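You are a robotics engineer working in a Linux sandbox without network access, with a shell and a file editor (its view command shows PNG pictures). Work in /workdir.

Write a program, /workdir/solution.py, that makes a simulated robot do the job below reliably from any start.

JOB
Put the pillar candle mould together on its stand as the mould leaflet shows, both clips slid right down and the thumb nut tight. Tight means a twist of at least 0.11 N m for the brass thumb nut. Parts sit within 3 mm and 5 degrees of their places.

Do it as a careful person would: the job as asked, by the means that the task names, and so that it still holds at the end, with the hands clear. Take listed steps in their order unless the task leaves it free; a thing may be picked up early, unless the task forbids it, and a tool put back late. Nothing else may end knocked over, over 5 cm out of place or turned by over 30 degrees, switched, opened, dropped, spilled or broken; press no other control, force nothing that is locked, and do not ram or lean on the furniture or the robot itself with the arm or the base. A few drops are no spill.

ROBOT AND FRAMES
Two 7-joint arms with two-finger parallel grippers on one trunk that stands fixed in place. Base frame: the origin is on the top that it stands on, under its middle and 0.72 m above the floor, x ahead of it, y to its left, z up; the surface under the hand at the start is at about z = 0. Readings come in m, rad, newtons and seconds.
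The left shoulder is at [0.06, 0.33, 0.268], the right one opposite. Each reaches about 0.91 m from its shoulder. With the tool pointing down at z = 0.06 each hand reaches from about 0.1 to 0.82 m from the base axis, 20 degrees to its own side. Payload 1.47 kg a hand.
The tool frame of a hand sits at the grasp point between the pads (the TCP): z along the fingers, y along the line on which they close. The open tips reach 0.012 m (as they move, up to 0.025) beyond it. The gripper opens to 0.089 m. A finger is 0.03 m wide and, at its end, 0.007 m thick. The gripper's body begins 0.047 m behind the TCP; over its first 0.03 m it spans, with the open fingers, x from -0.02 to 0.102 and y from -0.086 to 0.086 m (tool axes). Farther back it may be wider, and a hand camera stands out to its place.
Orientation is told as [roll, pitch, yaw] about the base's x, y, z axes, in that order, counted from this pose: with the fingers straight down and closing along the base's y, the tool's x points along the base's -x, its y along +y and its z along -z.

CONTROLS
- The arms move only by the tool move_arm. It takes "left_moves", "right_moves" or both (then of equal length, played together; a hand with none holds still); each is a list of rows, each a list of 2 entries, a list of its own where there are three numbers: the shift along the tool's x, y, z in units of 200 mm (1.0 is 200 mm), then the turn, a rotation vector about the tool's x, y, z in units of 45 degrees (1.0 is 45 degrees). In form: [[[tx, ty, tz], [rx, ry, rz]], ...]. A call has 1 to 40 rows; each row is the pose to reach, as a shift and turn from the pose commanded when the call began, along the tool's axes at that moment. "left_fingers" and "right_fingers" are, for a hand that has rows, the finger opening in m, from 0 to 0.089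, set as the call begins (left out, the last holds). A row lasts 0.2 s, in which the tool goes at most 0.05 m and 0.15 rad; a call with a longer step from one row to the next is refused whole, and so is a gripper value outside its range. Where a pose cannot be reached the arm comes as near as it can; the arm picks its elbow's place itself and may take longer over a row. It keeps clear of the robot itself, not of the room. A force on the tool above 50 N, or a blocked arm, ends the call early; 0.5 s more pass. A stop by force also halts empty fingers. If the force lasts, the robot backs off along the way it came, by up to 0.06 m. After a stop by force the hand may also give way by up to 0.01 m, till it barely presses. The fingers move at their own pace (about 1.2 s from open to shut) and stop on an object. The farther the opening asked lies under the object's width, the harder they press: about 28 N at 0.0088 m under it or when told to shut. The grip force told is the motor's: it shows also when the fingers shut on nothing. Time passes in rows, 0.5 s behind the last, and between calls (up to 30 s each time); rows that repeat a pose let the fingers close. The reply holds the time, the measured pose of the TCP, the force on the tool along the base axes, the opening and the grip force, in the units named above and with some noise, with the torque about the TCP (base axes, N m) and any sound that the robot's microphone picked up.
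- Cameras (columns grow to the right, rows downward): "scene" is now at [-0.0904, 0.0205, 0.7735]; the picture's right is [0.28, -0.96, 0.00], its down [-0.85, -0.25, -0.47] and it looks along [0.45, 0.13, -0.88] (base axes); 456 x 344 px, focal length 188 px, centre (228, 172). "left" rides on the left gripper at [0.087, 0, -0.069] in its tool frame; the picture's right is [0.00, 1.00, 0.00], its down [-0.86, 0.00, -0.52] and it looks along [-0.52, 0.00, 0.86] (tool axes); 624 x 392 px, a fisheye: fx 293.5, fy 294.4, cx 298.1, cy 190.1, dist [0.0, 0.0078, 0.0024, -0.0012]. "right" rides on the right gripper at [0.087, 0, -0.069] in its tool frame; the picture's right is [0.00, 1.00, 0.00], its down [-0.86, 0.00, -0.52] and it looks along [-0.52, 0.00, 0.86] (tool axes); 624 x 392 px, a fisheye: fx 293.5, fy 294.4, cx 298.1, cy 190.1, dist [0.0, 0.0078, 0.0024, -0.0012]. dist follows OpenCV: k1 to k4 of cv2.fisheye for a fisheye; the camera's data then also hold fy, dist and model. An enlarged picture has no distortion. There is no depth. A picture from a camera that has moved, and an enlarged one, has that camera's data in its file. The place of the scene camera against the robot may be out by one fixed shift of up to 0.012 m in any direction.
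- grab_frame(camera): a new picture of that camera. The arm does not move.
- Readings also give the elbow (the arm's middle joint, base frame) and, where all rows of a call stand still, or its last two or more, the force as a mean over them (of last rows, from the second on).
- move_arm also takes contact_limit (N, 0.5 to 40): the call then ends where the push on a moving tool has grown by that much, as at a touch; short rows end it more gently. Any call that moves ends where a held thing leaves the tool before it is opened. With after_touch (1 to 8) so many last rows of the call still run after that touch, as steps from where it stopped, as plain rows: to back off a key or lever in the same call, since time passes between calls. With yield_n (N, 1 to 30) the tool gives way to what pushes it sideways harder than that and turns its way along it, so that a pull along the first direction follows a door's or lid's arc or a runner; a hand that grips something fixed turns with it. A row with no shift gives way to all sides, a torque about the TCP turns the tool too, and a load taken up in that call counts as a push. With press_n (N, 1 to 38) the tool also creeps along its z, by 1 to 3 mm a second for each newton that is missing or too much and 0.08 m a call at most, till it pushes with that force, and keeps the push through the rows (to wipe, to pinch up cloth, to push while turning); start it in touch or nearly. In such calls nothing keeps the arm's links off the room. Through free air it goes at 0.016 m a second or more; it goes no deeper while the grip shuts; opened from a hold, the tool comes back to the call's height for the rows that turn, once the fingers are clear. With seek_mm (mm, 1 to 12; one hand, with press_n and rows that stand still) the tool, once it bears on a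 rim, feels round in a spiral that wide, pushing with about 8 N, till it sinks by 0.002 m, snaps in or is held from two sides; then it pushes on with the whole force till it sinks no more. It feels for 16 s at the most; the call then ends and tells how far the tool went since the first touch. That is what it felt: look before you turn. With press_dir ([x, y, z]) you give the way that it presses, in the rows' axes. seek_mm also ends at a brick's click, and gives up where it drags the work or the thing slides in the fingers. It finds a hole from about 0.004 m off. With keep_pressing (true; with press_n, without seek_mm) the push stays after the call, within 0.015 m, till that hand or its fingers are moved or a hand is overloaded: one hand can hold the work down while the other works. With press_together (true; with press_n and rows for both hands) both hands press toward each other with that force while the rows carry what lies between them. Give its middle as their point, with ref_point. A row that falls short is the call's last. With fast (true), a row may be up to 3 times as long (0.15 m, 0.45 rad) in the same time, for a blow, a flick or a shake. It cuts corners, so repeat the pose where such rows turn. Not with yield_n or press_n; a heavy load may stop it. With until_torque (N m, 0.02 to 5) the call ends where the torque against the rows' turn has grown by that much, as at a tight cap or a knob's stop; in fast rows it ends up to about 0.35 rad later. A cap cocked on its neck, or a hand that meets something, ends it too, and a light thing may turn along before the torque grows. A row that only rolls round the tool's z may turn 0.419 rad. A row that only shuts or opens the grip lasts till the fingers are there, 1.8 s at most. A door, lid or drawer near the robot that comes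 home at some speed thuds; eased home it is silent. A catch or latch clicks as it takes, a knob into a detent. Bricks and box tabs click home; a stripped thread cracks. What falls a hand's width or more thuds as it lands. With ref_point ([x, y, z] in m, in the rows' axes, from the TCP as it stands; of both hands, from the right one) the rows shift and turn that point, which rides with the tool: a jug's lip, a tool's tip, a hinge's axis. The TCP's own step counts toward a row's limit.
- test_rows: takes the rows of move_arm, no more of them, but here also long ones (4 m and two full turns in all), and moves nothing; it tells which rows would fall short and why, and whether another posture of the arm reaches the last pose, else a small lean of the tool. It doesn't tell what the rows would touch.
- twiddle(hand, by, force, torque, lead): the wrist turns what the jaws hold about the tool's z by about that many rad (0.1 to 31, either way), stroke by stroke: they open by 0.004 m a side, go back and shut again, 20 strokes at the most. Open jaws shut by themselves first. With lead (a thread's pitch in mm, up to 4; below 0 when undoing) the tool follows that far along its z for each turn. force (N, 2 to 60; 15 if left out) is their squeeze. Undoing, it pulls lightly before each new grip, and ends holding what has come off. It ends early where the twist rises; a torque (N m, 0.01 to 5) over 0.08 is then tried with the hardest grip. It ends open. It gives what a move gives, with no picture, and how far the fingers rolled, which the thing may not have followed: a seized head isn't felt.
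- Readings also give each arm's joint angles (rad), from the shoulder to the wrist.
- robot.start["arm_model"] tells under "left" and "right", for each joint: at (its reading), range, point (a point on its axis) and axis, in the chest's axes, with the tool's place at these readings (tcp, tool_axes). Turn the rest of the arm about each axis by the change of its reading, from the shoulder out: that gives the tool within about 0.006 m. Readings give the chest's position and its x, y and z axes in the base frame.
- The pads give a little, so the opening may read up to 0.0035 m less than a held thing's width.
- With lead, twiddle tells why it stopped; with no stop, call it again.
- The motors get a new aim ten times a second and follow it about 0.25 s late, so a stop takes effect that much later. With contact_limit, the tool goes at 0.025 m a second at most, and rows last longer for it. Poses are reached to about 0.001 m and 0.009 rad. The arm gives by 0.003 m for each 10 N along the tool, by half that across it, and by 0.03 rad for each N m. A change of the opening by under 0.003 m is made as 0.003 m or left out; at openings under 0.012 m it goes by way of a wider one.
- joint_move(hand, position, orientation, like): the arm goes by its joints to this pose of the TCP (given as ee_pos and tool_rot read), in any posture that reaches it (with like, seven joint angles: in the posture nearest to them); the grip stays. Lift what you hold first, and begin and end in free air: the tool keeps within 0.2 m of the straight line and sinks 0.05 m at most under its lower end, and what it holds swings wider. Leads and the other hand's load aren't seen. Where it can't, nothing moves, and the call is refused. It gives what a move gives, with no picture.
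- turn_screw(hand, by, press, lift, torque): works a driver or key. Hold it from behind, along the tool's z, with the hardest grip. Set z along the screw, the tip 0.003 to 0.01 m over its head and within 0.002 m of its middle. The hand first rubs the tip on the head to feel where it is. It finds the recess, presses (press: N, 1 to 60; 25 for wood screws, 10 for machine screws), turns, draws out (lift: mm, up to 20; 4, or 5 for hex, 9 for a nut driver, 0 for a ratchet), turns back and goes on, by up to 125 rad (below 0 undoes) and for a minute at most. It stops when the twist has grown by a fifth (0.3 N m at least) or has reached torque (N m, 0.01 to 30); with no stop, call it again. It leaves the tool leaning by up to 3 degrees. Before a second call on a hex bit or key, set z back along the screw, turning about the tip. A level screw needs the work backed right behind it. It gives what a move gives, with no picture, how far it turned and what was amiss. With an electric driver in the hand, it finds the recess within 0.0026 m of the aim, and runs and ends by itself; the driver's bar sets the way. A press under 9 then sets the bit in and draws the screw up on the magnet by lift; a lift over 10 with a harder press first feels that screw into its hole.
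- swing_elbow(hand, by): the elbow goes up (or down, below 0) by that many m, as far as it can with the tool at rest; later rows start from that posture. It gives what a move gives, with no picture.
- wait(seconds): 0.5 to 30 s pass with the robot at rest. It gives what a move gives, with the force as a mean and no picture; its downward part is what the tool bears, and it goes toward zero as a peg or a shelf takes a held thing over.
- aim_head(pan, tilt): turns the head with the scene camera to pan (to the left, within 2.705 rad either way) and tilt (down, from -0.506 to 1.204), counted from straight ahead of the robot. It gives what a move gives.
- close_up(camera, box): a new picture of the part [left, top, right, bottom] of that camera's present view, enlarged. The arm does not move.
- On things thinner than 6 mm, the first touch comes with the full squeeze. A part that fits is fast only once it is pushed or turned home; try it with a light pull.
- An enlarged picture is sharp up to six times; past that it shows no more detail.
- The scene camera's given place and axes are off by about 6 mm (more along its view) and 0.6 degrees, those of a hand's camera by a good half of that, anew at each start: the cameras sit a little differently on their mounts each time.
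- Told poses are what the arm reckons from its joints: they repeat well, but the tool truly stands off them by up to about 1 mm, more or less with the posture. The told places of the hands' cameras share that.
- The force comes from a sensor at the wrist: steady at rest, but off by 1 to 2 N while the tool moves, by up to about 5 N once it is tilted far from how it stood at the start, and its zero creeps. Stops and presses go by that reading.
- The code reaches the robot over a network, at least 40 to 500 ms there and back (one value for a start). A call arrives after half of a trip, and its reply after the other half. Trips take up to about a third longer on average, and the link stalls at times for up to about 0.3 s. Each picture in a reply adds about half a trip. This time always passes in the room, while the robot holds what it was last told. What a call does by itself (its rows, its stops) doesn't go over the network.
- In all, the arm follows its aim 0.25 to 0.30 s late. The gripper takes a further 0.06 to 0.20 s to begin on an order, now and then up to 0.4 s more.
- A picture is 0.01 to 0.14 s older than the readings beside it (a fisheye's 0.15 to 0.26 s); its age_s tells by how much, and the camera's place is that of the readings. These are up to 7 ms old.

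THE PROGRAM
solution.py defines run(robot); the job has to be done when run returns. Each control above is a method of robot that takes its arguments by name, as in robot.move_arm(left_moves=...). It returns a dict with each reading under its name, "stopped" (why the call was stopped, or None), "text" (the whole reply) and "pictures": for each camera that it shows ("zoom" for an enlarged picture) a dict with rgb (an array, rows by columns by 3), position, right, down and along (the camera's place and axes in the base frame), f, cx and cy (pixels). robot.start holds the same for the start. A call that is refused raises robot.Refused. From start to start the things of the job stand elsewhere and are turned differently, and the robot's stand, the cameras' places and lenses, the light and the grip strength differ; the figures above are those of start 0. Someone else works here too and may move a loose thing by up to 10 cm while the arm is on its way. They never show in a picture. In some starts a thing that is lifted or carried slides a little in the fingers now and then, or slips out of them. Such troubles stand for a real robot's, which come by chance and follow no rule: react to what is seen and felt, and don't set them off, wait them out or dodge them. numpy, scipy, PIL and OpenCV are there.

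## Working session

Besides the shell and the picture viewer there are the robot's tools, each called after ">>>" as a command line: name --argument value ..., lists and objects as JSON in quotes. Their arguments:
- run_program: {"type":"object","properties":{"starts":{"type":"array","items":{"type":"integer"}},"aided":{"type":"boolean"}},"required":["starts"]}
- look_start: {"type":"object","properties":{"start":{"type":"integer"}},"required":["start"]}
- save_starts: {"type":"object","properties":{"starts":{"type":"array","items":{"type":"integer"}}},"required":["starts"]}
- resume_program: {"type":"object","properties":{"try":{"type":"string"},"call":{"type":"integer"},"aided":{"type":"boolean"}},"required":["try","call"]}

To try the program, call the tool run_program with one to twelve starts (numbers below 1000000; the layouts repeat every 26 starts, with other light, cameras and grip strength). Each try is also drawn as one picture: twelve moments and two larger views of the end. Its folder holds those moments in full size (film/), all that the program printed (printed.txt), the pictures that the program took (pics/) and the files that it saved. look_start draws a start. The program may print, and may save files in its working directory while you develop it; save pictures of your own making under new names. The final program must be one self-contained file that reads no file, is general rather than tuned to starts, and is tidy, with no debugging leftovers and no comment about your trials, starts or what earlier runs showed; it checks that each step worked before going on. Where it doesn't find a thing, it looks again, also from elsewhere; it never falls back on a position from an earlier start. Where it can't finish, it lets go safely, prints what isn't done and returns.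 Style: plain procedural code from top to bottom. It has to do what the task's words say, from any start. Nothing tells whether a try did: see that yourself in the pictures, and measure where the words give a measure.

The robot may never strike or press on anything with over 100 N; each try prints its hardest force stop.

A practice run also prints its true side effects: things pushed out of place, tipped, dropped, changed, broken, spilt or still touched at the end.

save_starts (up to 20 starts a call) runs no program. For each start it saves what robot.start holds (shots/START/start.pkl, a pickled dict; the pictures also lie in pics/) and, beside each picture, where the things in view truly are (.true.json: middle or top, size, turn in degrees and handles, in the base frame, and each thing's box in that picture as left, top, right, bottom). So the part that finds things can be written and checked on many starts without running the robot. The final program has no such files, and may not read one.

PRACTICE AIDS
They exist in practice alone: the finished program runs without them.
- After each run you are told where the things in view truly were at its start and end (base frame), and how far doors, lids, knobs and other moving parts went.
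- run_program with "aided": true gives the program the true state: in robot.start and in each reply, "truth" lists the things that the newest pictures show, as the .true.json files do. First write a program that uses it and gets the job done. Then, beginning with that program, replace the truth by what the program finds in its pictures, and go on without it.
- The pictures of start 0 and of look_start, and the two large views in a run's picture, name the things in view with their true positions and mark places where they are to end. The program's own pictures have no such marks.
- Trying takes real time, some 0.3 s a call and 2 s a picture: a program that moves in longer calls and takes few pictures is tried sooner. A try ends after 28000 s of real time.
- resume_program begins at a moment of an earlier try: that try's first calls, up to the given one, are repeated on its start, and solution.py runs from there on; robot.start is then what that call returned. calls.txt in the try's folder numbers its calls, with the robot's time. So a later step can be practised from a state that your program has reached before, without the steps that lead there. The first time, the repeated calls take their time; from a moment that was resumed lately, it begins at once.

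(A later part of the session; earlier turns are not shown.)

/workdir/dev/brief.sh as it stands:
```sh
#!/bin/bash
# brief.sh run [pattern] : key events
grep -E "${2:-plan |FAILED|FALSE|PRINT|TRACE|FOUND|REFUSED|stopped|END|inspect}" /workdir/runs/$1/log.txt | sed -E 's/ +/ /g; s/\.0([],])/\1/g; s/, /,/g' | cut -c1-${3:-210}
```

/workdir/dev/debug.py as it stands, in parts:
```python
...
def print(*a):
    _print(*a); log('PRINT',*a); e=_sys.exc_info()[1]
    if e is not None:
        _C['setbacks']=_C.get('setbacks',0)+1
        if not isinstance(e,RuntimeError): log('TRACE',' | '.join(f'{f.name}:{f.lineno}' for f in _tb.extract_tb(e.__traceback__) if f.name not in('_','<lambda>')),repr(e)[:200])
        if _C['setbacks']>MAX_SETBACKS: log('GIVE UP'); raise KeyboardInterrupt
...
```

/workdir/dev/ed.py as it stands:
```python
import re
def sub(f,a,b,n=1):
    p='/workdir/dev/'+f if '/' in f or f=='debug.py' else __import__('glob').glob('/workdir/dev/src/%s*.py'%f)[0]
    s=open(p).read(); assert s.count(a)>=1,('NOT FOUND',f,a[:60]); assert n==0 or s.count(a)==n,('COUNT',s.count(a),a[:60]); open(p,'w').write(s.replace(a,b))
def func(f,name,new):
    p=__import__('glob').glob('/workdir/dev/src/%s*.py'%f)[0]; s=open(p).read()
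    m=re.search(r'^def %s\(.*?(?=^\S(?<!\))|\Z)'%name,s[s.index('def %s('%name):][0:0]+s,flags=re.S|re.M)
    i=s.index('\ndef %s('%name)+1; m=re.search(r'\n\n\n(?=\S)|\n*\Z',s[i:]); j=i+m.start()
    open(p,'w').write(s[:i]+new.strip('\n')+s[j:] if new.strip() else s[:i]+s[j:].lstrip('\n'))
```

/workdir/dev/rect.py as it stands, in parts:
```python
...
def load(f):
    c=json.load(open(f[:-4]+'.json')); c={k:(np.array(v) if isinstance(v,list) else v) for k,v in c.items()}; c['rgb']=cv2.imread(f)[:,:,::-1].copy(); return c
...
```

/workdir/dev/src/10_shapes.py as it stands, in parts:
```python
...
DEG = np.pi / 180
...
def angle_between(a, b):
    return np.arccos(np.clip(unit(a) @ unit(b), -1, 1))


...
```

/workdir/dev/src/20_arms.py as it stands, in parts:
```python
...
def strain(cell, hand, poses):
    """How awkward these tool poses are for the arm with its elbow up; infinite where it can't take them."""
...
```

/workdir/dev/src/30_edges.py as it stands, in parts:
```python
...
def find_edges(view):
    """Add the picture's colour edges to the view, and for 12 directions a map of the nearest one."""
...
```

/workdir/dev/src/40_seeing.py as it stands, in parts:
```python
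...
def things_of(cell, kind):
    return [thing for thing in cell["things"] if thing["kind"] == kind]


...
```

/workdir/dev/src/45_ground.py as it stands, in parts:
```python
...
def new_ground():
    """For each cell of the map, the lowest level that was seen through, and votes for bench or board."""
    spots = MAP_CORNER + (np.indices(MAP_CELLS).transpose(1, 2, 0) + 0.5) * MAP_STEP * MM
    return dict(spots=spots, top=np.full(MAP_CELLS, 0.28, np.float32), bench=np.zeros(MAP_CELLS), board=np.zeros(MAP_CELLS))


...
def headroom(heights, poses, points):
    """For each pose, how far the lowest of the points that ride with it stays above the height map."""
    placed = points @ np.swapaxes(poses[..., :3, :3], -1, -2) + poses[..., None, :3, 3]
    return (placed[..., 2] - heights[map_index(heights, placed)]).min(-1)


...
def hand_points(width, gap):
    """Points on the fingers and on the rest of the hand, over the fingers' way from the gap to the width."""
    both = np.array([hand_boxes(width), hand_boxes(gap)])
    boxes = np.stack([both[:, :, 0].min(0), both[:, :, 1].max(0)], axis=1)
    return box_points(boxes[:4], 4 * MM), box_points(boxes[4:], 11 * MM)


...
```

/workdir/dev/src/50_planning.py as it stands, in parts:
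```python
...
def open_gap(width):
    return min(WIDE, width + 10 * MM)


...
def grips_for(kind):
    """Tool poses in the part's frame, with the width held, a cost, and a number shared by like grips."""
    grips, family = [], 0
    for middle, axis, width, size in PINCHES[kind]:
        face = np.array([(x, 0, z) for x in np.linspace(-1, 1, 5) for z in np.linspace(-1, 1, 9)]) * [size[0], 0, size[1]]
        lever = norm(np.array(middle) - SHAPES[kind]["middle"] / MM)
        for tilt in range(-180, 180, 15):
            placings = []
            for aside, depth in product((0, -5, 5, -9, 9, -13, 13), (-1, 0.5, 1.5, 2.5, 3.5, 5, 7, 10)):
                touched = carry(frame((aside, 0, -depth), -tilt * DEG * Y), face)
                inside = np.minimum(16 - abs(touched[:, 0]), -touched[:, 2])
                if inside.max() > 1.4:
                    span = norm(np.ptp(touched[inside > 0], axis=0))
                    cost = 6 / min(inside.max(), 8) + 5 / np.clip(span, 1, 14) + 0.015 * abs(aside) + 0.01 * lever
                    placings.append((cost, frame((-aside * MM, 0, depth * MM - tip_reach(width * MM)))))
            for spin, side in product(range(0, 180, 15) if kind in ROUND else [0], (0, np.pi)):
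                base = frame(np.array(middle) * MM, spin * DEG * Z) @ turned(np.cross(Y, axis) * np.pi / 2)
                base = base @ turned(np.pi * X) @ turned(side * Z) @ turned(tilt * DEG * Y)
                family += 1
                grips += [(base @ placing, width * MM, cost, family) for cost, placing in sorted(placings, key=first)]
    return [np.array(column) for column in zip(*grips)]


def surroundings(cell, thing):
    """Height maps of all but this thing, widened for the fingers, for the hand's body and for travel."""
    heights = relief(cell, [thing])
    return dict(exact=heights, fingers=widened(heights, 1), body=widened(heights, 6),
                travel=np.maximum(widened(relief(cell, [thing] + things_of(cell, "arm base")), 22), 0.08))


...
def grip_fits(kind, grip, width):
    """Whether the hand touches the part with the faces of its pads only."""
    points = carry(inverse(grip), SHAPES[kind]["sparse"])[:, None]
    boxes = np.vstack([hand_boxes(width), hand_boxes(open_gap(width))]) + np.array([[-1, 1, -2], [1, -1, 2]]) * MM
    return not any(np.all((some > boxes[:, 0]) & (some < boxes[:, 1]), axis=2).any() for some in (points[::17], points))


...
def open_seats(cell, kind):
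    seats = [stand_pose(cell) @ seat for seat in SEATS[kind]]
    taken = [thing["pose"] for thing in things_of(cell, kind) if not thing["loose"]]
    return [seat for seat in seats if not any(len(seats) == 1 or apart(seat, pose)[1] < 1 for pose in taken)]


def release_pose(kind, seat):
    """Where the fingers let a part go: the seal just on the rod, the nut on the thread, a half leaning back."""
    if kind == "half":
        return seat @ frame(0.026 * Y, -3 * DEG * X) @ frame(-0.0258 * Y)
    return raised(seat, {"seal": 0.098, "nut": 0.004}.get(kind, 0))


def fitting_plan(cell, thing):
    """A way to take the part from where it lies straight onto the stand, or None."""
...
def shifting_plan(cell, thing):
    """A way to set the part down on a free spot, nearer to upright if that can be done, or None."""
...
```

```bash
cd /workdir && dev/brief.sh 017_start7 "" 170 | head -14; echo; dev/brief.sh 017_start18 "" 190| head -16; echo;  dev/brief.sh 017_start0 "plan half|FAILED|FALSE|PRINT|TRACE|FOUND|REFUSED|stopped|END" 190
```

```text
[35] FOUND ['stand','seal','collar','bar','half','half','socket','clip','socket','clip','nut'] MISSING []
[37] fitting_plan seal [273.1,-182.9,6.2] [-1.9,14.2,-14.2] 1.8s right w 49 grip [3,-1.7,26.4] [180,15,150] goal [184.9,-389.9,112.1] [0,0,179.7] tilts [9,15]
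[59] fitting_plan seal [185.4,-390.5,124.2] [7.9,13,-179.6] 1.7s right w 49 grip [-4,2.3,21.7] [180,15,150] goal [184.9,-389.9,112.1] [0,0,179.7] tilts [0,15]
[89] fitting_plan half [262.3,-61.4,6.6] [0.3,0,0.1] 27.2s right w 80 grip [0,6.5,68.5] [180,15,90] goal [185.2,-389.9,15.4] [-3,0,-90.3] tilts [15,18]
[114] fitting_plan half [135.2,-0.2,6.3] [0.2,-0,69.3] 0.8s NONE
[115] shifting_plan half [135.2,-0.2,6.3] [0.2,-0,69.3] 20.2s right w 80 grip [0,2.9,48.4] [180,0,-90] goal [434.5,-94.3,0] [0,0,150] tilts [0,0]
[130] move right [432.2,-97.7,48.4] err [-0.4,0,4.3] F [0,-0.5,0.6] open 0.0804 {'contact_limit': 3} elbow 0.54 stopped in row 4 (right hand): the force on the tool chang
[135] fitting_plan half [434.4,-94.8,0] [0.1,0,149.4] 0.9s NONE
[136] shifting_plan half [434.4,-94.8,0] [0.1,0,149.4] 11.6s right w 80 grip [0,2.9,48.4] [180,0,-90] goal [434.5,-94.3,0] [0,0,150] tilts [0,0]
[149] move right [433.4,-97.2,48.9] err [0.2,0.3,4.8] F [-0.1,-0.4,0.3] open 0.0804 {'contact_limit': 3} elbow 0.54 stopped in row 4 (right hand): the force on the tool c
[154] fitting_plan half [435.1,-95.1,0.1] [0.1,0.1,149.6] 0.9s NONE
[155] shifting_plan half [435.1,-95.1,0.1] [0.1,0.1,149.6] 14.6s right w 80 grip [0,2.9,48.4] [180,0,-90] goal [434.5,-94.3,0] [0,0,150] tilts [0,0]
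[168] move right [431.8,-98.6,48.6] err [-0,-0.8,4.2] F [0.3,-0.2,0.4] open 0.0804 {'contact_limit': 3} elbow 0.54 stopped in row 6 (right hand): the force on the tool ch
[173] fitting_plan half [434,-95.2,-0.2] [0.1,0.1,150.4] 0.9s NONE

[60] FOUND ['stand','socket','clip','socket','clip','nut','half','bar','seal','collar','half'] MISSING []
[61] shifting_plan half [340.4,246.3,13.4] [88.8,-8.5,-11.8] 4.6s left w 80 grip [-0,22.7,41.4] [180,-45,-90] goal [506.5,313.7,0] [0,0,150] tilts [44,45]
[64] pick_up FALSE
[66] shifting_plan half [340.2,247.6,13.5] [89.8,-10.5,-11.9] 2.1s left w 80 grip [2.7,35.1,40] [90,-0,-15] goal [499.5,341.5,-0.2] [90,0,0] tilts [5,15]
[80] move left [500.9,302.2,38.4] err [-0,0.4,2.8] F [0.3,0,0.7] open 0.08 {'contact_limit': 3} elbow 0.52 stopped in row 7 (left hand): the force on the tool changed by as much as was asked
[86] fitting_plan seal [357.5,164.2,6.3] [0,-0,3.4] 1.5s left w 49 grip [-0,-0,24.8] [180,0,-30] goal [235.1,-89.9,112.2] [0,0,-29.9] tilts [0,0]
[90] pick_up FALSE
[92] fitting_plan seal [357.1,164.5,5.3] [2,12.7,3.7] 0.9s left w 49 grip [-0.7,0.2,26.4] [180,-15,-15] goal [235.1,-89.9,112.2] [0,0,-44.9] tilts [3,15]
[123] inspect_ends
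[123] fitting_plan half [4.4,-328.3,23.2] [-2.9,-20.8,-124.6] 1.9s NONE
[123] fitting_plan half [499.7,341.2,-0.1] [89.5,-0.5,-0.3] 0.3s NONE
[131] shifting_plan half [4.4,-328.3,23.2] [-2.9,-20.8,-124.6] 21.8s NONE
[132] shifting_plan half [499.7,341.2,-0.1] [89.5,-0.5,-0.3] 3.2s left w 80 grip [-0,22.3,67.2] [-180,60,90] goal [506.5,313.7,0] [0,0,150] tilts [30,60]
[146] move left [496.1,292.1,67.8] err [0.8,-0.1,3.8] F [-0.5,0.1,0.5] open 0.0804 {'contact_limit': 3} elbow 0.49 stopped in row 6 (left hand): the force on the tool changed by as much as w
[151] fitting_plan half [4.4,-328.3,23.2] [-2.9,-20.8,-124.6] 1.3s NONE
[152] fitting_plan half [507.8,313.4,0.2] [-0.1,0.1,150.1] 13.3s left w 80 grip [0,2.9,79.4] [180,0,-90] goal [234.8,-89.9,15.5] [-3,0,90.1] tilts [0,3]

[61] FOUND ['stand','socket','clip','socket','clip','nut','bar','seal','collar','half','half'] MISSING []
[74] move left [264.7,139.9,132.4] err [29.5,180.5,-38.6] F [-0.3,0.1,-0.5] open 0.0389 {} elbow 0.54 heard: thud stopped in row 7 (left hand): the held thing left the tool; the commanded po
[74] PRINT Setback: the arm was stopped on its way.
[131] fitting_plan half [298.5,216,6] [-0,-0,-78.9] 17.6s left w 80 grip [0,2.9,79.4] [-180,0,90] goal [235.6,-40.2,15.5] [-3,0,-89.9] tilts [0,3]
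[156] fitting_plan half [189.7,332.5,1] [0.5,0,83.1] 2.3s left w 80 grip [0,12.8,84.4] [180,15,-90] goal [235.1,-40.2,15.5] [-3,0,90.1] tilts [16,12]
[179] fitting_plan half [232.6,-40.8,15.7] [3.7,1,88.2] 0.3s NONE
[179] shifting_plan half [232.6,-40.8,15.7] [3.7,1,88.2] 1.6s NONE
[179] PRINT Setback: there is no way to grip the half.
[313] move right [233.6,-41.9,158.3] err [-0.5,0.4,1.3] F [-0.4,0,0.1] open 0.0259 {'contact_limit': 7} elbow 0.56 stopped in row 8 (right hand): the force on the tool changed by as much as 
[342] twiddle ['head pan,tilt: [0.286,1.082]','fingers rolled: 0.349','strokes: 2','stopped: the twist at the wrist rose to the torque asked for']
[346] PRINT The mould is assembled and the nut is tight.
[346] END real=1057
```

```bash
cd /workdir && dev/brief.sh 017_start7 "m0.* seal" 120; echo; dev/brief.sh 017_start18 "m0.* (seal|half)|refused" 130 | head -32; echo;  dev/brief.sh 017_start0 "^\[(17[0-9]|18[0-9]|19[0-5])\]" 150
```

```text
[21] m002 search seal 0.95 [273.1,-182.9,6.2] [-1.9,14.2,-14.2] 0.5s
[39] m010 seal 0.96 d=0.9mm 0.2deg [273.8,-183.5,6] [-2.1,14.2,-14.2] 
[43] m011 seal 0.97 d=0.3mm 0.0deg [273.7,-183.8,5.8] [-2,14.2,-14.2] 
[49] m013 seal held 0.93 d=0.6mm 0.3deg [184.6,-390,144.9] [-0.1,0.2,179.7] 
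[57] m014 seal 0.94 d=15.2mm 14.6deg [185.4,-390.5,124.2] [7.9,13,-179.6] 
[61] m015 seal 0.96 d=0.2mm 0.1deg [185.6,-390.5,124.3] [7.9,13.1,-179.6] 
[65] m016 seal 0.96 d=0.4mm 0.1deg [185.4,-390.4,124] [7.8,13.1,-179.6] 
[70] m018 seal held 0.78 d=3.1mm 0.8deg [187.5,-391.2,145.6] [0.2,0.9,179.6] 
[78] m019 seal 0.91 d=4.2mm 0.5deg [184.3,-389.9,114.3] [0,-0.2,179.5] 
[87] m020 seal 0.96 d=1.0mm 0.2deg [184.4,-390.7,14.3] [0.1,0.1,179.5] 

[39] m005 search half 0.72 [4.4,-328.3,23.2] [-2.9,-20.8,-124.6] 1.8s
[51] m007 search seal 0.67 [357.5,164.2,6.3] [0,-0,3.4] 1.2s
[53] m009 search half 0.88 [340.4,246.3,13.4] [88.8,-8.5,-11.8] 1.0s
[64] m011 half 0.87 d=1.3mm 2.2deg [340.2,247.6,13.5] [89.8,-10.5,-11.9] sure 57 
[69] m013 half 0.87 d=0.6mm 0.4deg [340.2,247.5,12.9] [90,-10.1,-11.9] sure 110 
[73] m014 half 0.92 d=0.2mm 0.1deg [340.2,247.7,12.7] [90.1,-10.1,-12] sure 144 
[77] m015 half held 0.88 d=3.7mm 0.4deg [499.7,341.3,25.7] [90,0.1,0.4] sure 144 
[84] m016 half 0.91 d=0.4mm 0.1deg [499.7,342.2,-0.2] [90,0.1,-0.1] sure 207 
[89] m018 half 0.93 d=1.3mm 0.7deg [499.2,341,-0] [89.5,-0.3,-0.3] sure 250 
[90] m019 seal 0.97 d=1.1mm 12.9deg [357.1,164.5,5.3] [2,12.7,3.7] 
[95] m021 half 0.91 d=0.6mm 0.2deg [499.7,341.2,-0.1] [89.5,-0.5,-0.3] sure 288 
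[96] m022 seal 0.95 d=0.6mm 0.0deg [357.4,164.4,5.8] [2,12.7,3.7] 
[100] m023 seal 0.94 d=0.6mm 0.1deg [357.3,164.6,5.3] [2.1,12.7,3.7] 
[105] m025 seal held 0.95 d=1.3mm 0.8deg [234.4,-90.6,144.9] [-0.5,-0.7,-44.8] 
[113] m026 seal 0.97 d=2.9mm 1.5deg [235.5,-90.8,112.8] [0.1,0.7,-44.7] 
[122] m027 seal 0.96 d=0.6mm 0.1deg [235.4,-89.4,14.1] [0.1,0,-44.7] 
[124] refused right 21 right hand would fall short: row 13,14,15,16,17,18,19,20,21 (row 13: the arm would meet the robot's body; s
[125] refused right 20 right hand would fall short: row 13,14,15,16 (row 13: the arm would meet the robot's body; short by 0.021 m
[126] refused right 29 right hand would fall short: row 11,12,13,14,15,16,17,18,19,20,21,22,23 (row 11: the arm would meet the rob
[127] refused left 18 left hand would fall short: row 8,9,10,11,12,13,14,15,16,17,18 (row 8: the arm would meet the other arm; sho
[128] refused left 15 left hand would fall short: row 8,9,10,11,12,13,14,15 (row 8: the arm would meet the other arm; short by 0.1
[129] refused right 29 right hand would fall short: row 11,12,13,14,15,16,17,18 (row 11: the arm would meet the robot's body; shor
[130] refused right 23 right hand would fall short: row 11,12,13,14,15,16,17,18,23 (row 11: the arm would meet the robot's body; s
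[131] refused left 15 left hand would fall short: row 8,9,10,11,12,13,14,15 (row 8: the arm would meet the other arm; short by 0.0
[134] m028 half 0.80 d=1.2mm 1.5deg [499.4,342.2,0.5] [90,-1.9,-0.1] sure 316 
[138] m029 half 0.84 d=0.8mm 1.8deg [499.6,342.5,-0.2] [90.1,-0.1,-0.1] sure 350 
[143] m030 half held 0.89 d=0.9mm 0.3deg [506.5,313.9,29.8] [0.2,0.2,150.1] sure 350 
[150] m031 half 0.86 d=0.7mm 0.3deg [507.8,313.4,0.2] [-0.1,0.1,150.1] sure 396 
[154] m032 half 0.85 d=0.4mm 0.4deg [507.4,313.3,0.1] [0.2,-0.1,149.8] sure 417 
[158] m033 half 0.88 d=0.6mm 0.2deg [508.1,313.4,-0.1] [0.3,0.1,149.8] sure 436 
[167] m035 search half 0.88 [212.2,311.4,7.4] [-0.3,0.2,-154.9] 1.0s
[191] m040 half 0.89 d=1.3mm 0.3deg [211.6,311.9,6.3] [-0.1,0.1,-154.8] sure 71 

[173] move left [220,-40.7,98.8] err [1.7,-1.1,-0.8] F [1.2,0.9,5.2] open 0.0805 {'press_n': 6.0} elbow 0.56
[174] move left [219.6,-40.4,98.9] err [-0.4,0.3,0.1] F [2.2,-1,2.3] open 0.0805 {} elbow 0.56
[176] move left [218.2,-39.5,158] err [-1.8,1.2,-0.8] F [-0.4,-0.8,-0.5] open 0.0888 {} elbow 0.56
[178] m042 half 0.80 d=3.9mm 7.3deg [232.6,-40.8,15.7] [3.7,1,88.2] sure 133 
[179] ADVANCE half t=396.6 real=380
[179] fitting_plan half [232.6,-40.8,15.7] [3.7,1,88.2] 0.3s NONE
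[179] shifting_plan half [232.6,-40.8,15.7] [3.7,1,88.2] 1.6s NONE
[179] PRINT Setback: there is no way to grip the half.
[179] recover
[179] ADVANCE half t=396.6 real=382
[179] look_from left (-55,0.27)
[182] unseen clip
[183] m043 bar 0.94 d=0.6mm 0.1deg [182.2,-162.6,7.6] [-0.2,-0.5,23.9] sure 119 
[184] m044 collar 0.97 d=1.0mm 0.1deg [305.4,323,4.6] [-7.9,6.7,12.1] 
[185] m045 half 0.82 d=3.1mm 4.0deg [235.3,-39.5,15.1] [0.1,0.1,89.9] sure 146 
[185] look_from left (-10,0.27)
[188] look_from left (35,0.27)
[192] look_from right (-55,0.27)
```

```bash
cd /workdir && cat dev/tile.py; python3 dev/tile.py /tmp/a.png 3 0.6 0 runs/017_start7/m010.jpg runs/017_start7/m014.jpg runs/017_start18/m019.jpg runs/017_start18/m005.jpg runs/017_start0/m042.jpg runs/017_start0/m045.jpg; dev/brief.sh 017_start7 "^\[(5[0-6]|7[1-9]|8[0-6])\]" 150
```

```text
import sys,cv2,numpy as np
# usage: tile.py out cols scale rot(0/1) files...
out,cols,sc,rot=sys.argv[1],int(sys.argv[2]),float(sys.argv[3]),int(sys.argv[4])
ims=[]
for f in sys.argv[5:]:
    im=cv2.imread(f)
    if rot: im=im[::-1,::-1].copy()
    im=cv2.resize(im,None,fx=sc,fy=sc,interpolation=cv2.INTER_CUBIC if sc>1 else cv2.INTER_AREA)
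    cv2.putText(im,f.split('/')[-1][:-4],(3,12),0,0.4,(0,255,255),1); ims.append(im)
H=max(i.shape[0] for i in ims);W=max(i.shape[1] for i in ims)
ims=[np.pad(i,((0,H-i.shape[0]),(0,W-i.shape[1]),(0,0))) for i in ims]
while len(ims)%cols: ims.append(np.zeros_like(ims[0]))
cv2.imwrite(out,np.vstack([np.hstack(ims[j:j+cols]) for j in range(0,len(ims),cols)]))
[52] move right [183.7,-389.7,136.4] err [1.9,-1.1,5.1] F [2.2,1.9,10.1] open 0.046 {'contact_limit': 40} elbow 0.47
[53] move right [183.6,-389.6,136.2] err [-0.1,0.1,-0.2] F [3.7,-4.7,0] open 0.0468 {} elbow 0.47
[55] move right [182.2,-388.3,195] err [-1.5,1.4,-1.4] F [0.1,-0.1,-0.2] open 0.0592 {} elbow 0.46
[73] move right [188.4,-392.3,131.3] err [2.5,-1.5,7] F [-1.9,-1.2,16.6] open 0.0468 {'contact_limit': 40} elbow 0.49
[74] move right [188.3,-392.3,131.3] err [-0.1,0,0] F [5,-0.3,5.1] open 0.0468 {} elbow 0.48
[76] move right [185.9,-391.7,188.6] err [-2.5,0.6,-2.7] F [0,-0.4,-0.2] open 0.0592 {} elbow 0.47
[78] m019 seal 0.91 d=4.2mm 0.5deg [184.3,-389.9,114.3] [0,-0.2,179.5] 
[79] ADVANCE seal t=160.6 real=163
[79] push_seal_down
[83] move right [188.9,-389.6,60.7] err [1,0.5,5.1] F [-1.1,0.7,17.8] open 0.0161 {} elbow 0.57
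[84] move right [189,-389.6,54.2] err [1.1,0.5,-1.4] F [-3,0.5,30.1] open 0.0161 {'press_n': 29.8} elbow 0.57
```

View /tmp/a.png

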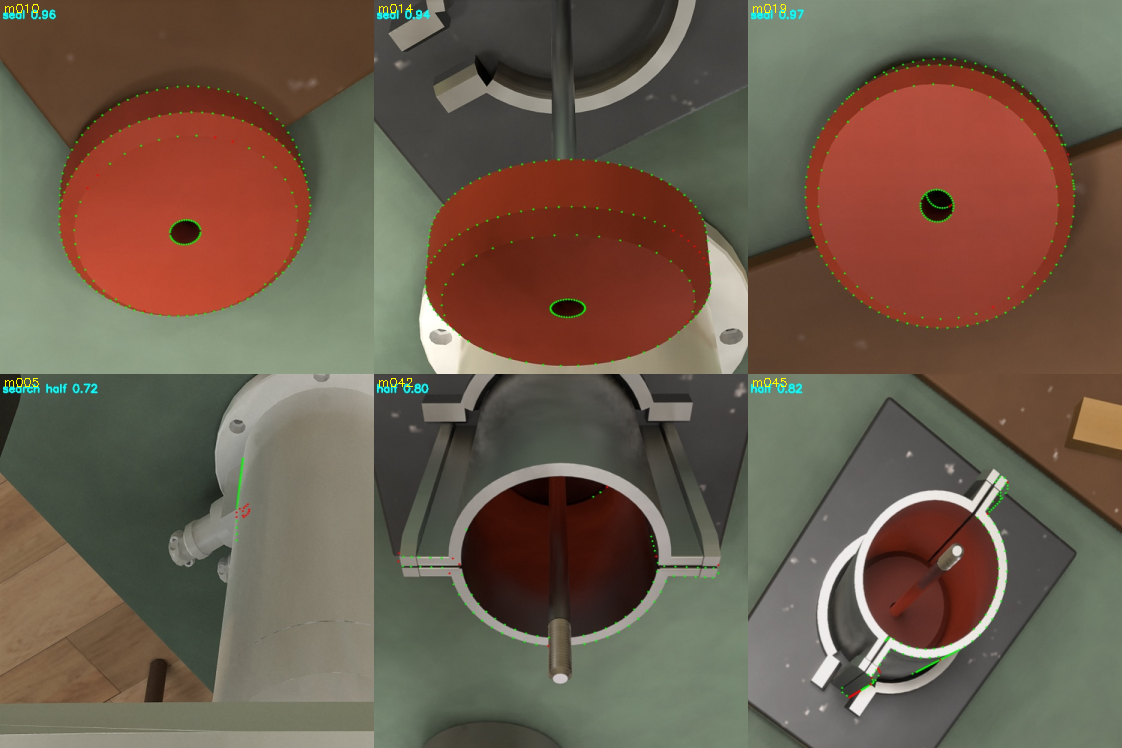

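```bash
cd /workdir && python3 dev/tile.py /tmp/a.png 2 0.9 0 runs/017_start0/m042.jpg runs/017_start0/m045.jpg; dev/brief.sh 017_start0 "^\[(6[1-9]|7[0-9]|8[0-9]|9[0-9])\]" 130 | grep -v "look_from\|unseen"
```

```text
[61] FOUND ['stand','socket','clip','socket','clip','nut','bar','seal','collar','half','half'] MISSING []
[61] ADVANCE seal t=139.0 real=120
[62] fitting_plan seal [244.2,215.2,5.4] [0.1,-0,1.2] 1.5s left w 49 grip [0,0,25.8] [180,0,0] goal [235.4,-40.2,112.1] [0,0,-59.9
[62] pick_up
[64] m011 half 0.84 d=0.9mm 0.3deg [298.1,215.9,6.7] [0.1,-0.1,-78.9] sure 78 
[65] m012 collar 0.98 d=0.8mm 0.1deg [305.4,323.5,3.6] [-7.8,6.7,12.1] 
[66] m013 half 0.87 d=0.3mm 0.6deg [188.6,333,-0.4] [0.7,-0.6,82.7] sure 56 
[67] m014 seal 0.95 d=0.3mm 0.1deg [244.2,215.1,5.7] [-0,0.1,1.2] 
[71] m015 seal 0.98 d=0.3mm 0.1deg [244.2,215.4,5.4] [-0,0,1.2] 
[72] move left [244.4,215.1,32.3] err [0.2,-0,0.8] F [-1.5,0.8,3.6] open 0.0467 {} elbow 0.55
[73] fit_on
[74] move left [264.7,139.9,132.4] err [29.5,180.5,-38.6] F [-0.3,0.1,-0.5] open 0.0389 {} elbow 0.54 heard: thud stopped in row 7
[74] PRINT Setback: the arm was stopped on its way.
[74] recover
[76] ADVANCE seal t=168.3 real=147
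[80] m016 bar 0.94 d=1.0mm 0.3deg [182.2,-162.9,7.1] [-0.2,-0.4,23.8] sure 78 
[81] m017 collar 0.97 d=1.3mm 0.1deg [305.6,322.8,4.7] [-7.8,6.8,12.1] 
[82] m018 half 0.86 d=0.8mm 0.3deg [298.6,215.5,7.1] [0.1,0.2,-78.8] sure 110 
[83] m019 search seal 0.98 [252.9,188.2,5.4] [0.1,-0,2.3] 0.5s
[87] m020 half 0.82 d=1.8mm 0.8deg [189.7,332.5,1] [0.5,0,83.1] sure 78 
[93] move right [213.4,-108.5,327.9] err [-1.8,0.2,-2.1] F [0.2,-0.2,0.8] open 0.0888 {} elbow 0.46
[95] m021 clip 0.89 d=0.8mm 0.1deg [297,-166.9,6.3] [0.1,-0.1,-86.8] 
[96] m022 clip 0.90 d=0.5mm 0.1deg [300,-231.6,6.5] [0.2,-0.2,-86.9] 
[97] m023 nut 0.92 d=0.7mm 0.5deg [242.4,-260.2,8.1] [0.4,0,-14.1] 
[99] fitting_plan seal [252.9,188.2,5.4] [0.1,-0,2.3] 1.2s left w 49 grip [-0,-0,25.8] [-180,0,-15] goal [235.4,-40.2,112.1] [0,0,
[99] pick_up
```

View /tmp/a.png

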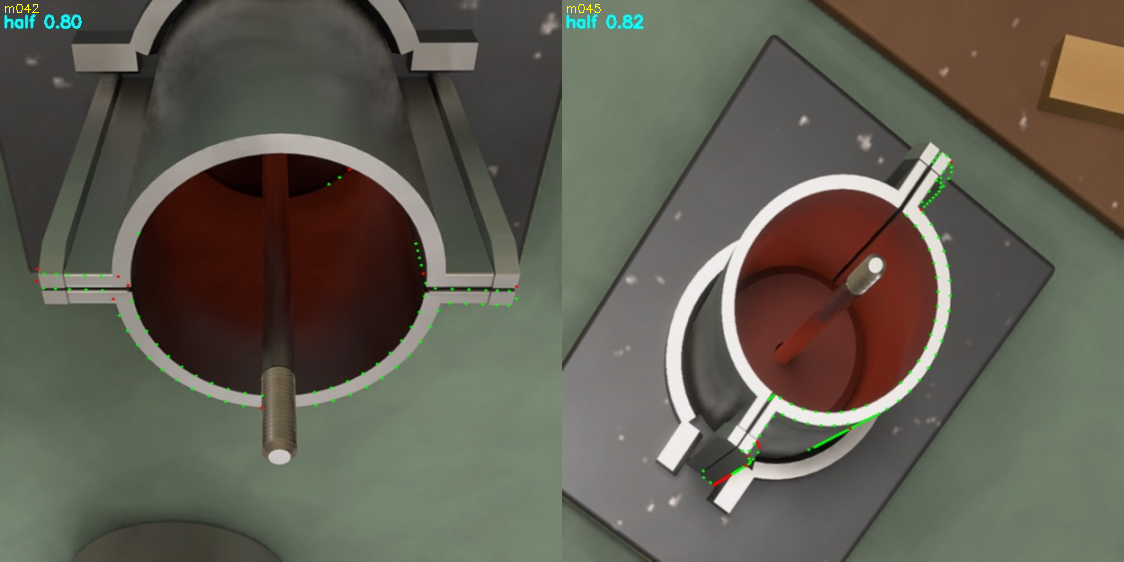

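```bash
cd /workdir && ls runs/017_start7/pics | wc -l; ls runs/017_start7/pics | grep png | sed -n '18,34p' | tr '\n' ' '; sed -n 49,57p runs/017_start7/calls.txt | cut -c1-220; ls runs/017_start7/film
```

```text
160
042_right.png 043_zoom.png 044_zoom.png 051_zoom.png 056_zoom.png 062_zoom.png 063_zoom.png 074_zoom.png 079_zoom.png 084_zoom.png 088_zoom.png 089_zoom.png 100_zoom.png 111_zoom.png 117_zoom.png 118_zoom.png 119_zoom.png 49 103.4 s close_up
50 104.8 s move_arm
51 106.1 s move_arm
52 111.2 s move_arm
53 112.3 s move_arm
54 114.5 s move_arm
55 116.8 s move_arm
56 119.1 s move_arm
57 119.2 s close_up
00_0s.png
01_29s.png
02_55s.png
03_101s.png
04_126s.png
05_157s.png
06_206s.png
07_270s.png
08_337s.png
09_481s.png
10_599s.png
11_724s.png
```

```bash
cd /workdir && python3 dev/tile.py /tmp/a.png 3 0.55 0 runs/017_start7/m011.jpg runs/017_start7/m013.jpg runs/017_start7/m018.jpg runs/017_start7/m012.jpg runs/017_start7/m016.jpg runs/017_start7/film/03_101s.png
```

```text
(no output)
```

View /tmp/a.png

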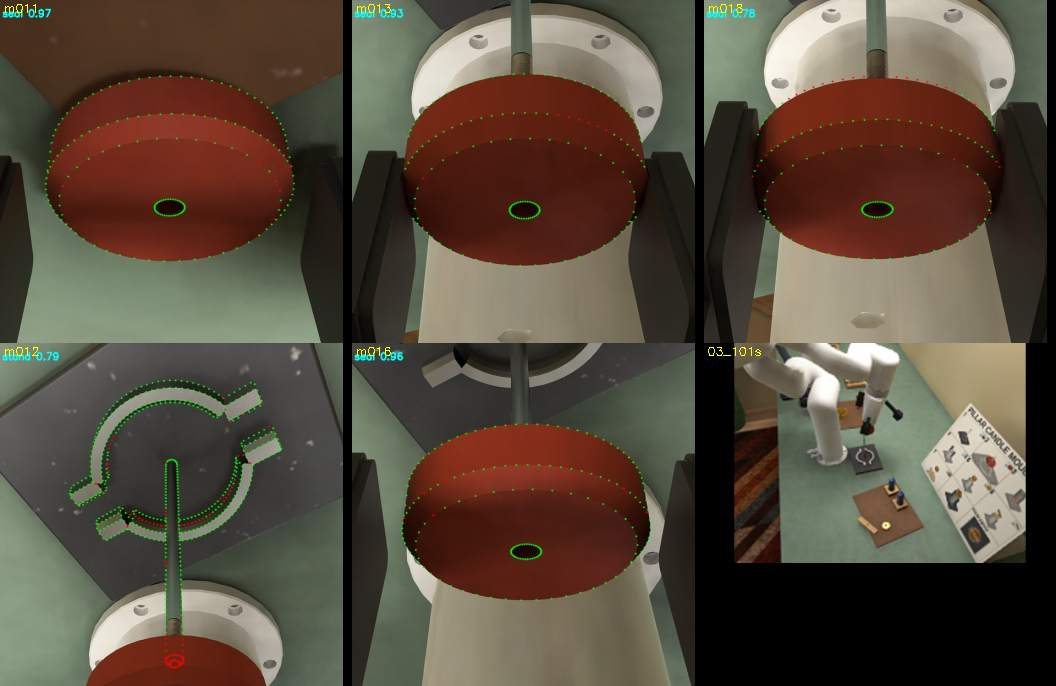

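```bash
cd /workdir && cat > dev/off.py <<'EOF'
import glob,pickle,time
exec('\n\n'.join(open(f).read() for f in sorted(glob.glob('/workdir/dev/src/*.py'))))
np.set_printoptions(suppress=True,linewidth=200,precision=2)
def show(p): return f"{np.round(p[:3,3]*1e3,1).tolist()} {np.round(Rotation.from_matrix(p[:3,:3]).as_euler('xyz',degrees=True),1).tolist()}"
class Fake:
    class Refused(Exception): pass
    def test_rows(s,**k): return dict(text='ok')
def loadcell(p):
    c=pickle.load(open(p if p[0]=='/' else '/workdir/runs/'+p,'rb')); r=Fake(); r.start=c.pop('start'); g=new_ground(); g.update({k:np.float32(x) for k,x in c['ground'].items()})
    c.update(robot=r,held=None,ground=g); return c
def loadview(p):
    d=pickle.load(open('/workdir/runs/'+p,'rb')); find_edges(d[0]); return d
def showplan(p):
    if not p: return print('NONE')
    print(p['hand'],'w',round(p['width']*1e3),'grip',show(p['grip']),'goal',show(p['goal']),'tilts',[round(angle_between(-Z,(e@p['grip'])[:3,2])/DEG) for e in (p['thing']['pose'],p['goal'])])
EOF
ls runs/017_start7/*.pkl | tr '\n' ' '; cd dev; python3 - <<'EOF'
exec(open('off.py').read())
c=loadcell('017_start7/cell135.pkl'); t=[x for x in things_of(c,'half') if x['loose']][0]
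maps=surroundings(c,t); seat=open_seats(c,'half')[0]; goal=release_pose('half',seat); print(show(goal))
G,W,C,F=grips_for('half')
rows={}
for g,w,cs,f in zip(G,W,C,F):
    if w<0.05 or -g[2,2]<np.cos(47*DEG) or abs(g[0,1])<0.9 or g[2,3]<0.06: continue
    e=goal@g; key=tuple(np.round(Rotation.from_matrix(g[:3,:3]).as_euler('xyz',degrees=True)[1:]))
    fi,bo=hand_points(w,open_gap(w))
    ok=(grip_fits('half',g,w),headroom(maps['fingers'],e,fi)>0.0008,headroom(maps['body'],e,bo)>0.0028,np.isfinite(strain(c,'right',e)),np.isfinite(strain(c,'left',e)))
    r=rows.setdefault(key,np.zeros(8)); r+=[1,*ok,all(ok[:3]),all(ok[:4])]
for k,r in sorted(rows.items()): print(k,r)
EOF
```

```text
runs/017_start7/cell114.pkl runs/017_start7/cell135.pkl runs/017_start7/cell154.pkl runs/017_start7/cell173.pkl runs/017_start7/cell192.pkl runs/017_start7/cell211.pkl runs/017_start7/cell230.pkl runs/017_start7/cell249.pkl runs/017_start7/cell270.pkl runs/017_start7/cell289.pkl runs/017_start7/cell35.pkl runs/017_start7/cell58.pkl runs/017_start7/cell79.pkl runs/017_start7/cell88.pkl runs/017_start7/m007.pkl [184.7, -389.9, 15.4] [-3.0, 0.0, 89.7]
(np.float64(-45.0), np.float64(-90.0)) [93. 93.  5.  0.  0.  0.  0.  0.]
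(np.float64(-45.0), np.float64(90.0)) [93. 93.  0. 87.  0.  0.  0.  0.]
(np.float64(-30.0), np.float64(-90.0)) [102. 102.   6.   0.   0.   0.   0.   0.]
(np.float64(-30.0), np.float64(90.0)) [102. 102.   0.  66.   0.   0.   0.   0.]
(np.float64(-15.0), np.float64(-90.0)) [108. 108.   7.   0.  18.   0.   0.   0.]
(np.float64(-15.0), np.float64(90.0)) [108. 108.   0.  14.  33.   0.   0.   0.]
(np.float64(0.0), np.float64(-90.0)) [112. 112.  14.  56.   0.   0.   8.   0.]
(np.float64(0.0), np.float64(90.0)) [112. 112.  14.   0.   0.   0.   0.   0.]
(np.float64(15.0), np.float64(-90.0)) [108. 108.   0.  56. 108.   0.   0.   0.]
(np.float64(15.0), np.float64(90.0)) [108. 108.   7.   0.   0.   0.   0.   0.]
(np.float64(30.0), np.float64(-90.0)) [102. 102.   0.  70. 102.   0.   0.   0.]
(np.float64(30.0), np.float64(90.0)) [102. 102.   6.   0.   0.   0.   0.   0.]
(np.float64(45.0), np.float64(-90.0)) [93. 93.  0. 88. 93.  0.  0.  0.]
(np.float64(45.0), np.float64(90.0)) [93. 93.  5.  0.  0.  0.  0.  0.]
```

```bash
cd /workdir/dev; python3 - <<'EOF'
from ed import *
sub('50','(0, -5, 5, -9, 9, -13, 13)','(0, -5, 5, -9, 9, -13, 13, -15.5, 15.5)')
exec(open('off.py').read())
import cProfile,pstats
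c=loadcell('017_start7/cell114.pkl'); t=[x for x in things_of(c,'half') if x['loose']][0]
t0=time.time(); showplan(fitting_plan(c,t)); print(time.time()-t0)
c=loadcell('017_start7/cell88.pkl'); t=[x for x in things_of(c,'half') if x['loose']][0]
pr=cProfile.Profile(); pr.enable(); showplan(fitting_plan(c,t)); showplan(shifting_plan(c,t)); pr.disable(); pstats.Stats(pr).sort_stats('cumtime').print_stats(12)
EOF
```

```text
right w 80 grip [0.0, 11.1, 87.8] [180.0, 30.0, -90.0] goal [184.7, -389.9, 15.4] [-3.0, 0.0, 89.7] tilts [30, 27]
3.4457807540893555
right w 80 grip [0.0, 6.5, 68.5] [180.0, 15.0, 90.0] goal [185.2, -389.9, 15.4] [-3.0, 0.0, -90.3] tilts [15, 18]
right w 80 grip [0.0, 2.9, 48.4] [-180.0, 0.0, 90.0] goal [420.5, -118.7, 0.0] [0.0, 0.0, -30.0] tilts [0, 0]
         1193701 function calls in 28.278 seconds

   Ordered by: cumulative time
   List reduced from 221 to 12 due to restriction <12>

   ncalls  tottime  percall  cumtime  percall filename:lineno(function)
        3    0.197    0.066   27.888    9.296 <string>:1085(carry_options)
    10804    0.234    0.000   24.503    0.002 <string>:1047(grip_fits)
    11356    0.026    0.000   22.396    0.002 {built-in method builtins.any}
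    27263   13.707    0.001   22.377    0.001 <string>:1051(<genexpr>)
        1    0.002    0.002   17.890   17.890 <string>:1143(fitting_plan)
        1    0.001    0.001   10.387   10.387 <string>:1167(shifting_plan)
    58306    8.587    0.000    8.587    0.000 {method 'reduce' of 'numpy.ufunc' objects}
    16568    1.476    0.000    2.863    0.000 <string>:952(headroom)
    13241    0.052    0.000    2.546    0.000 <string>:1101(<genexpr>)
     4967    0.009    0.000    2.536    0.001 {built-in method builtins.all}
```

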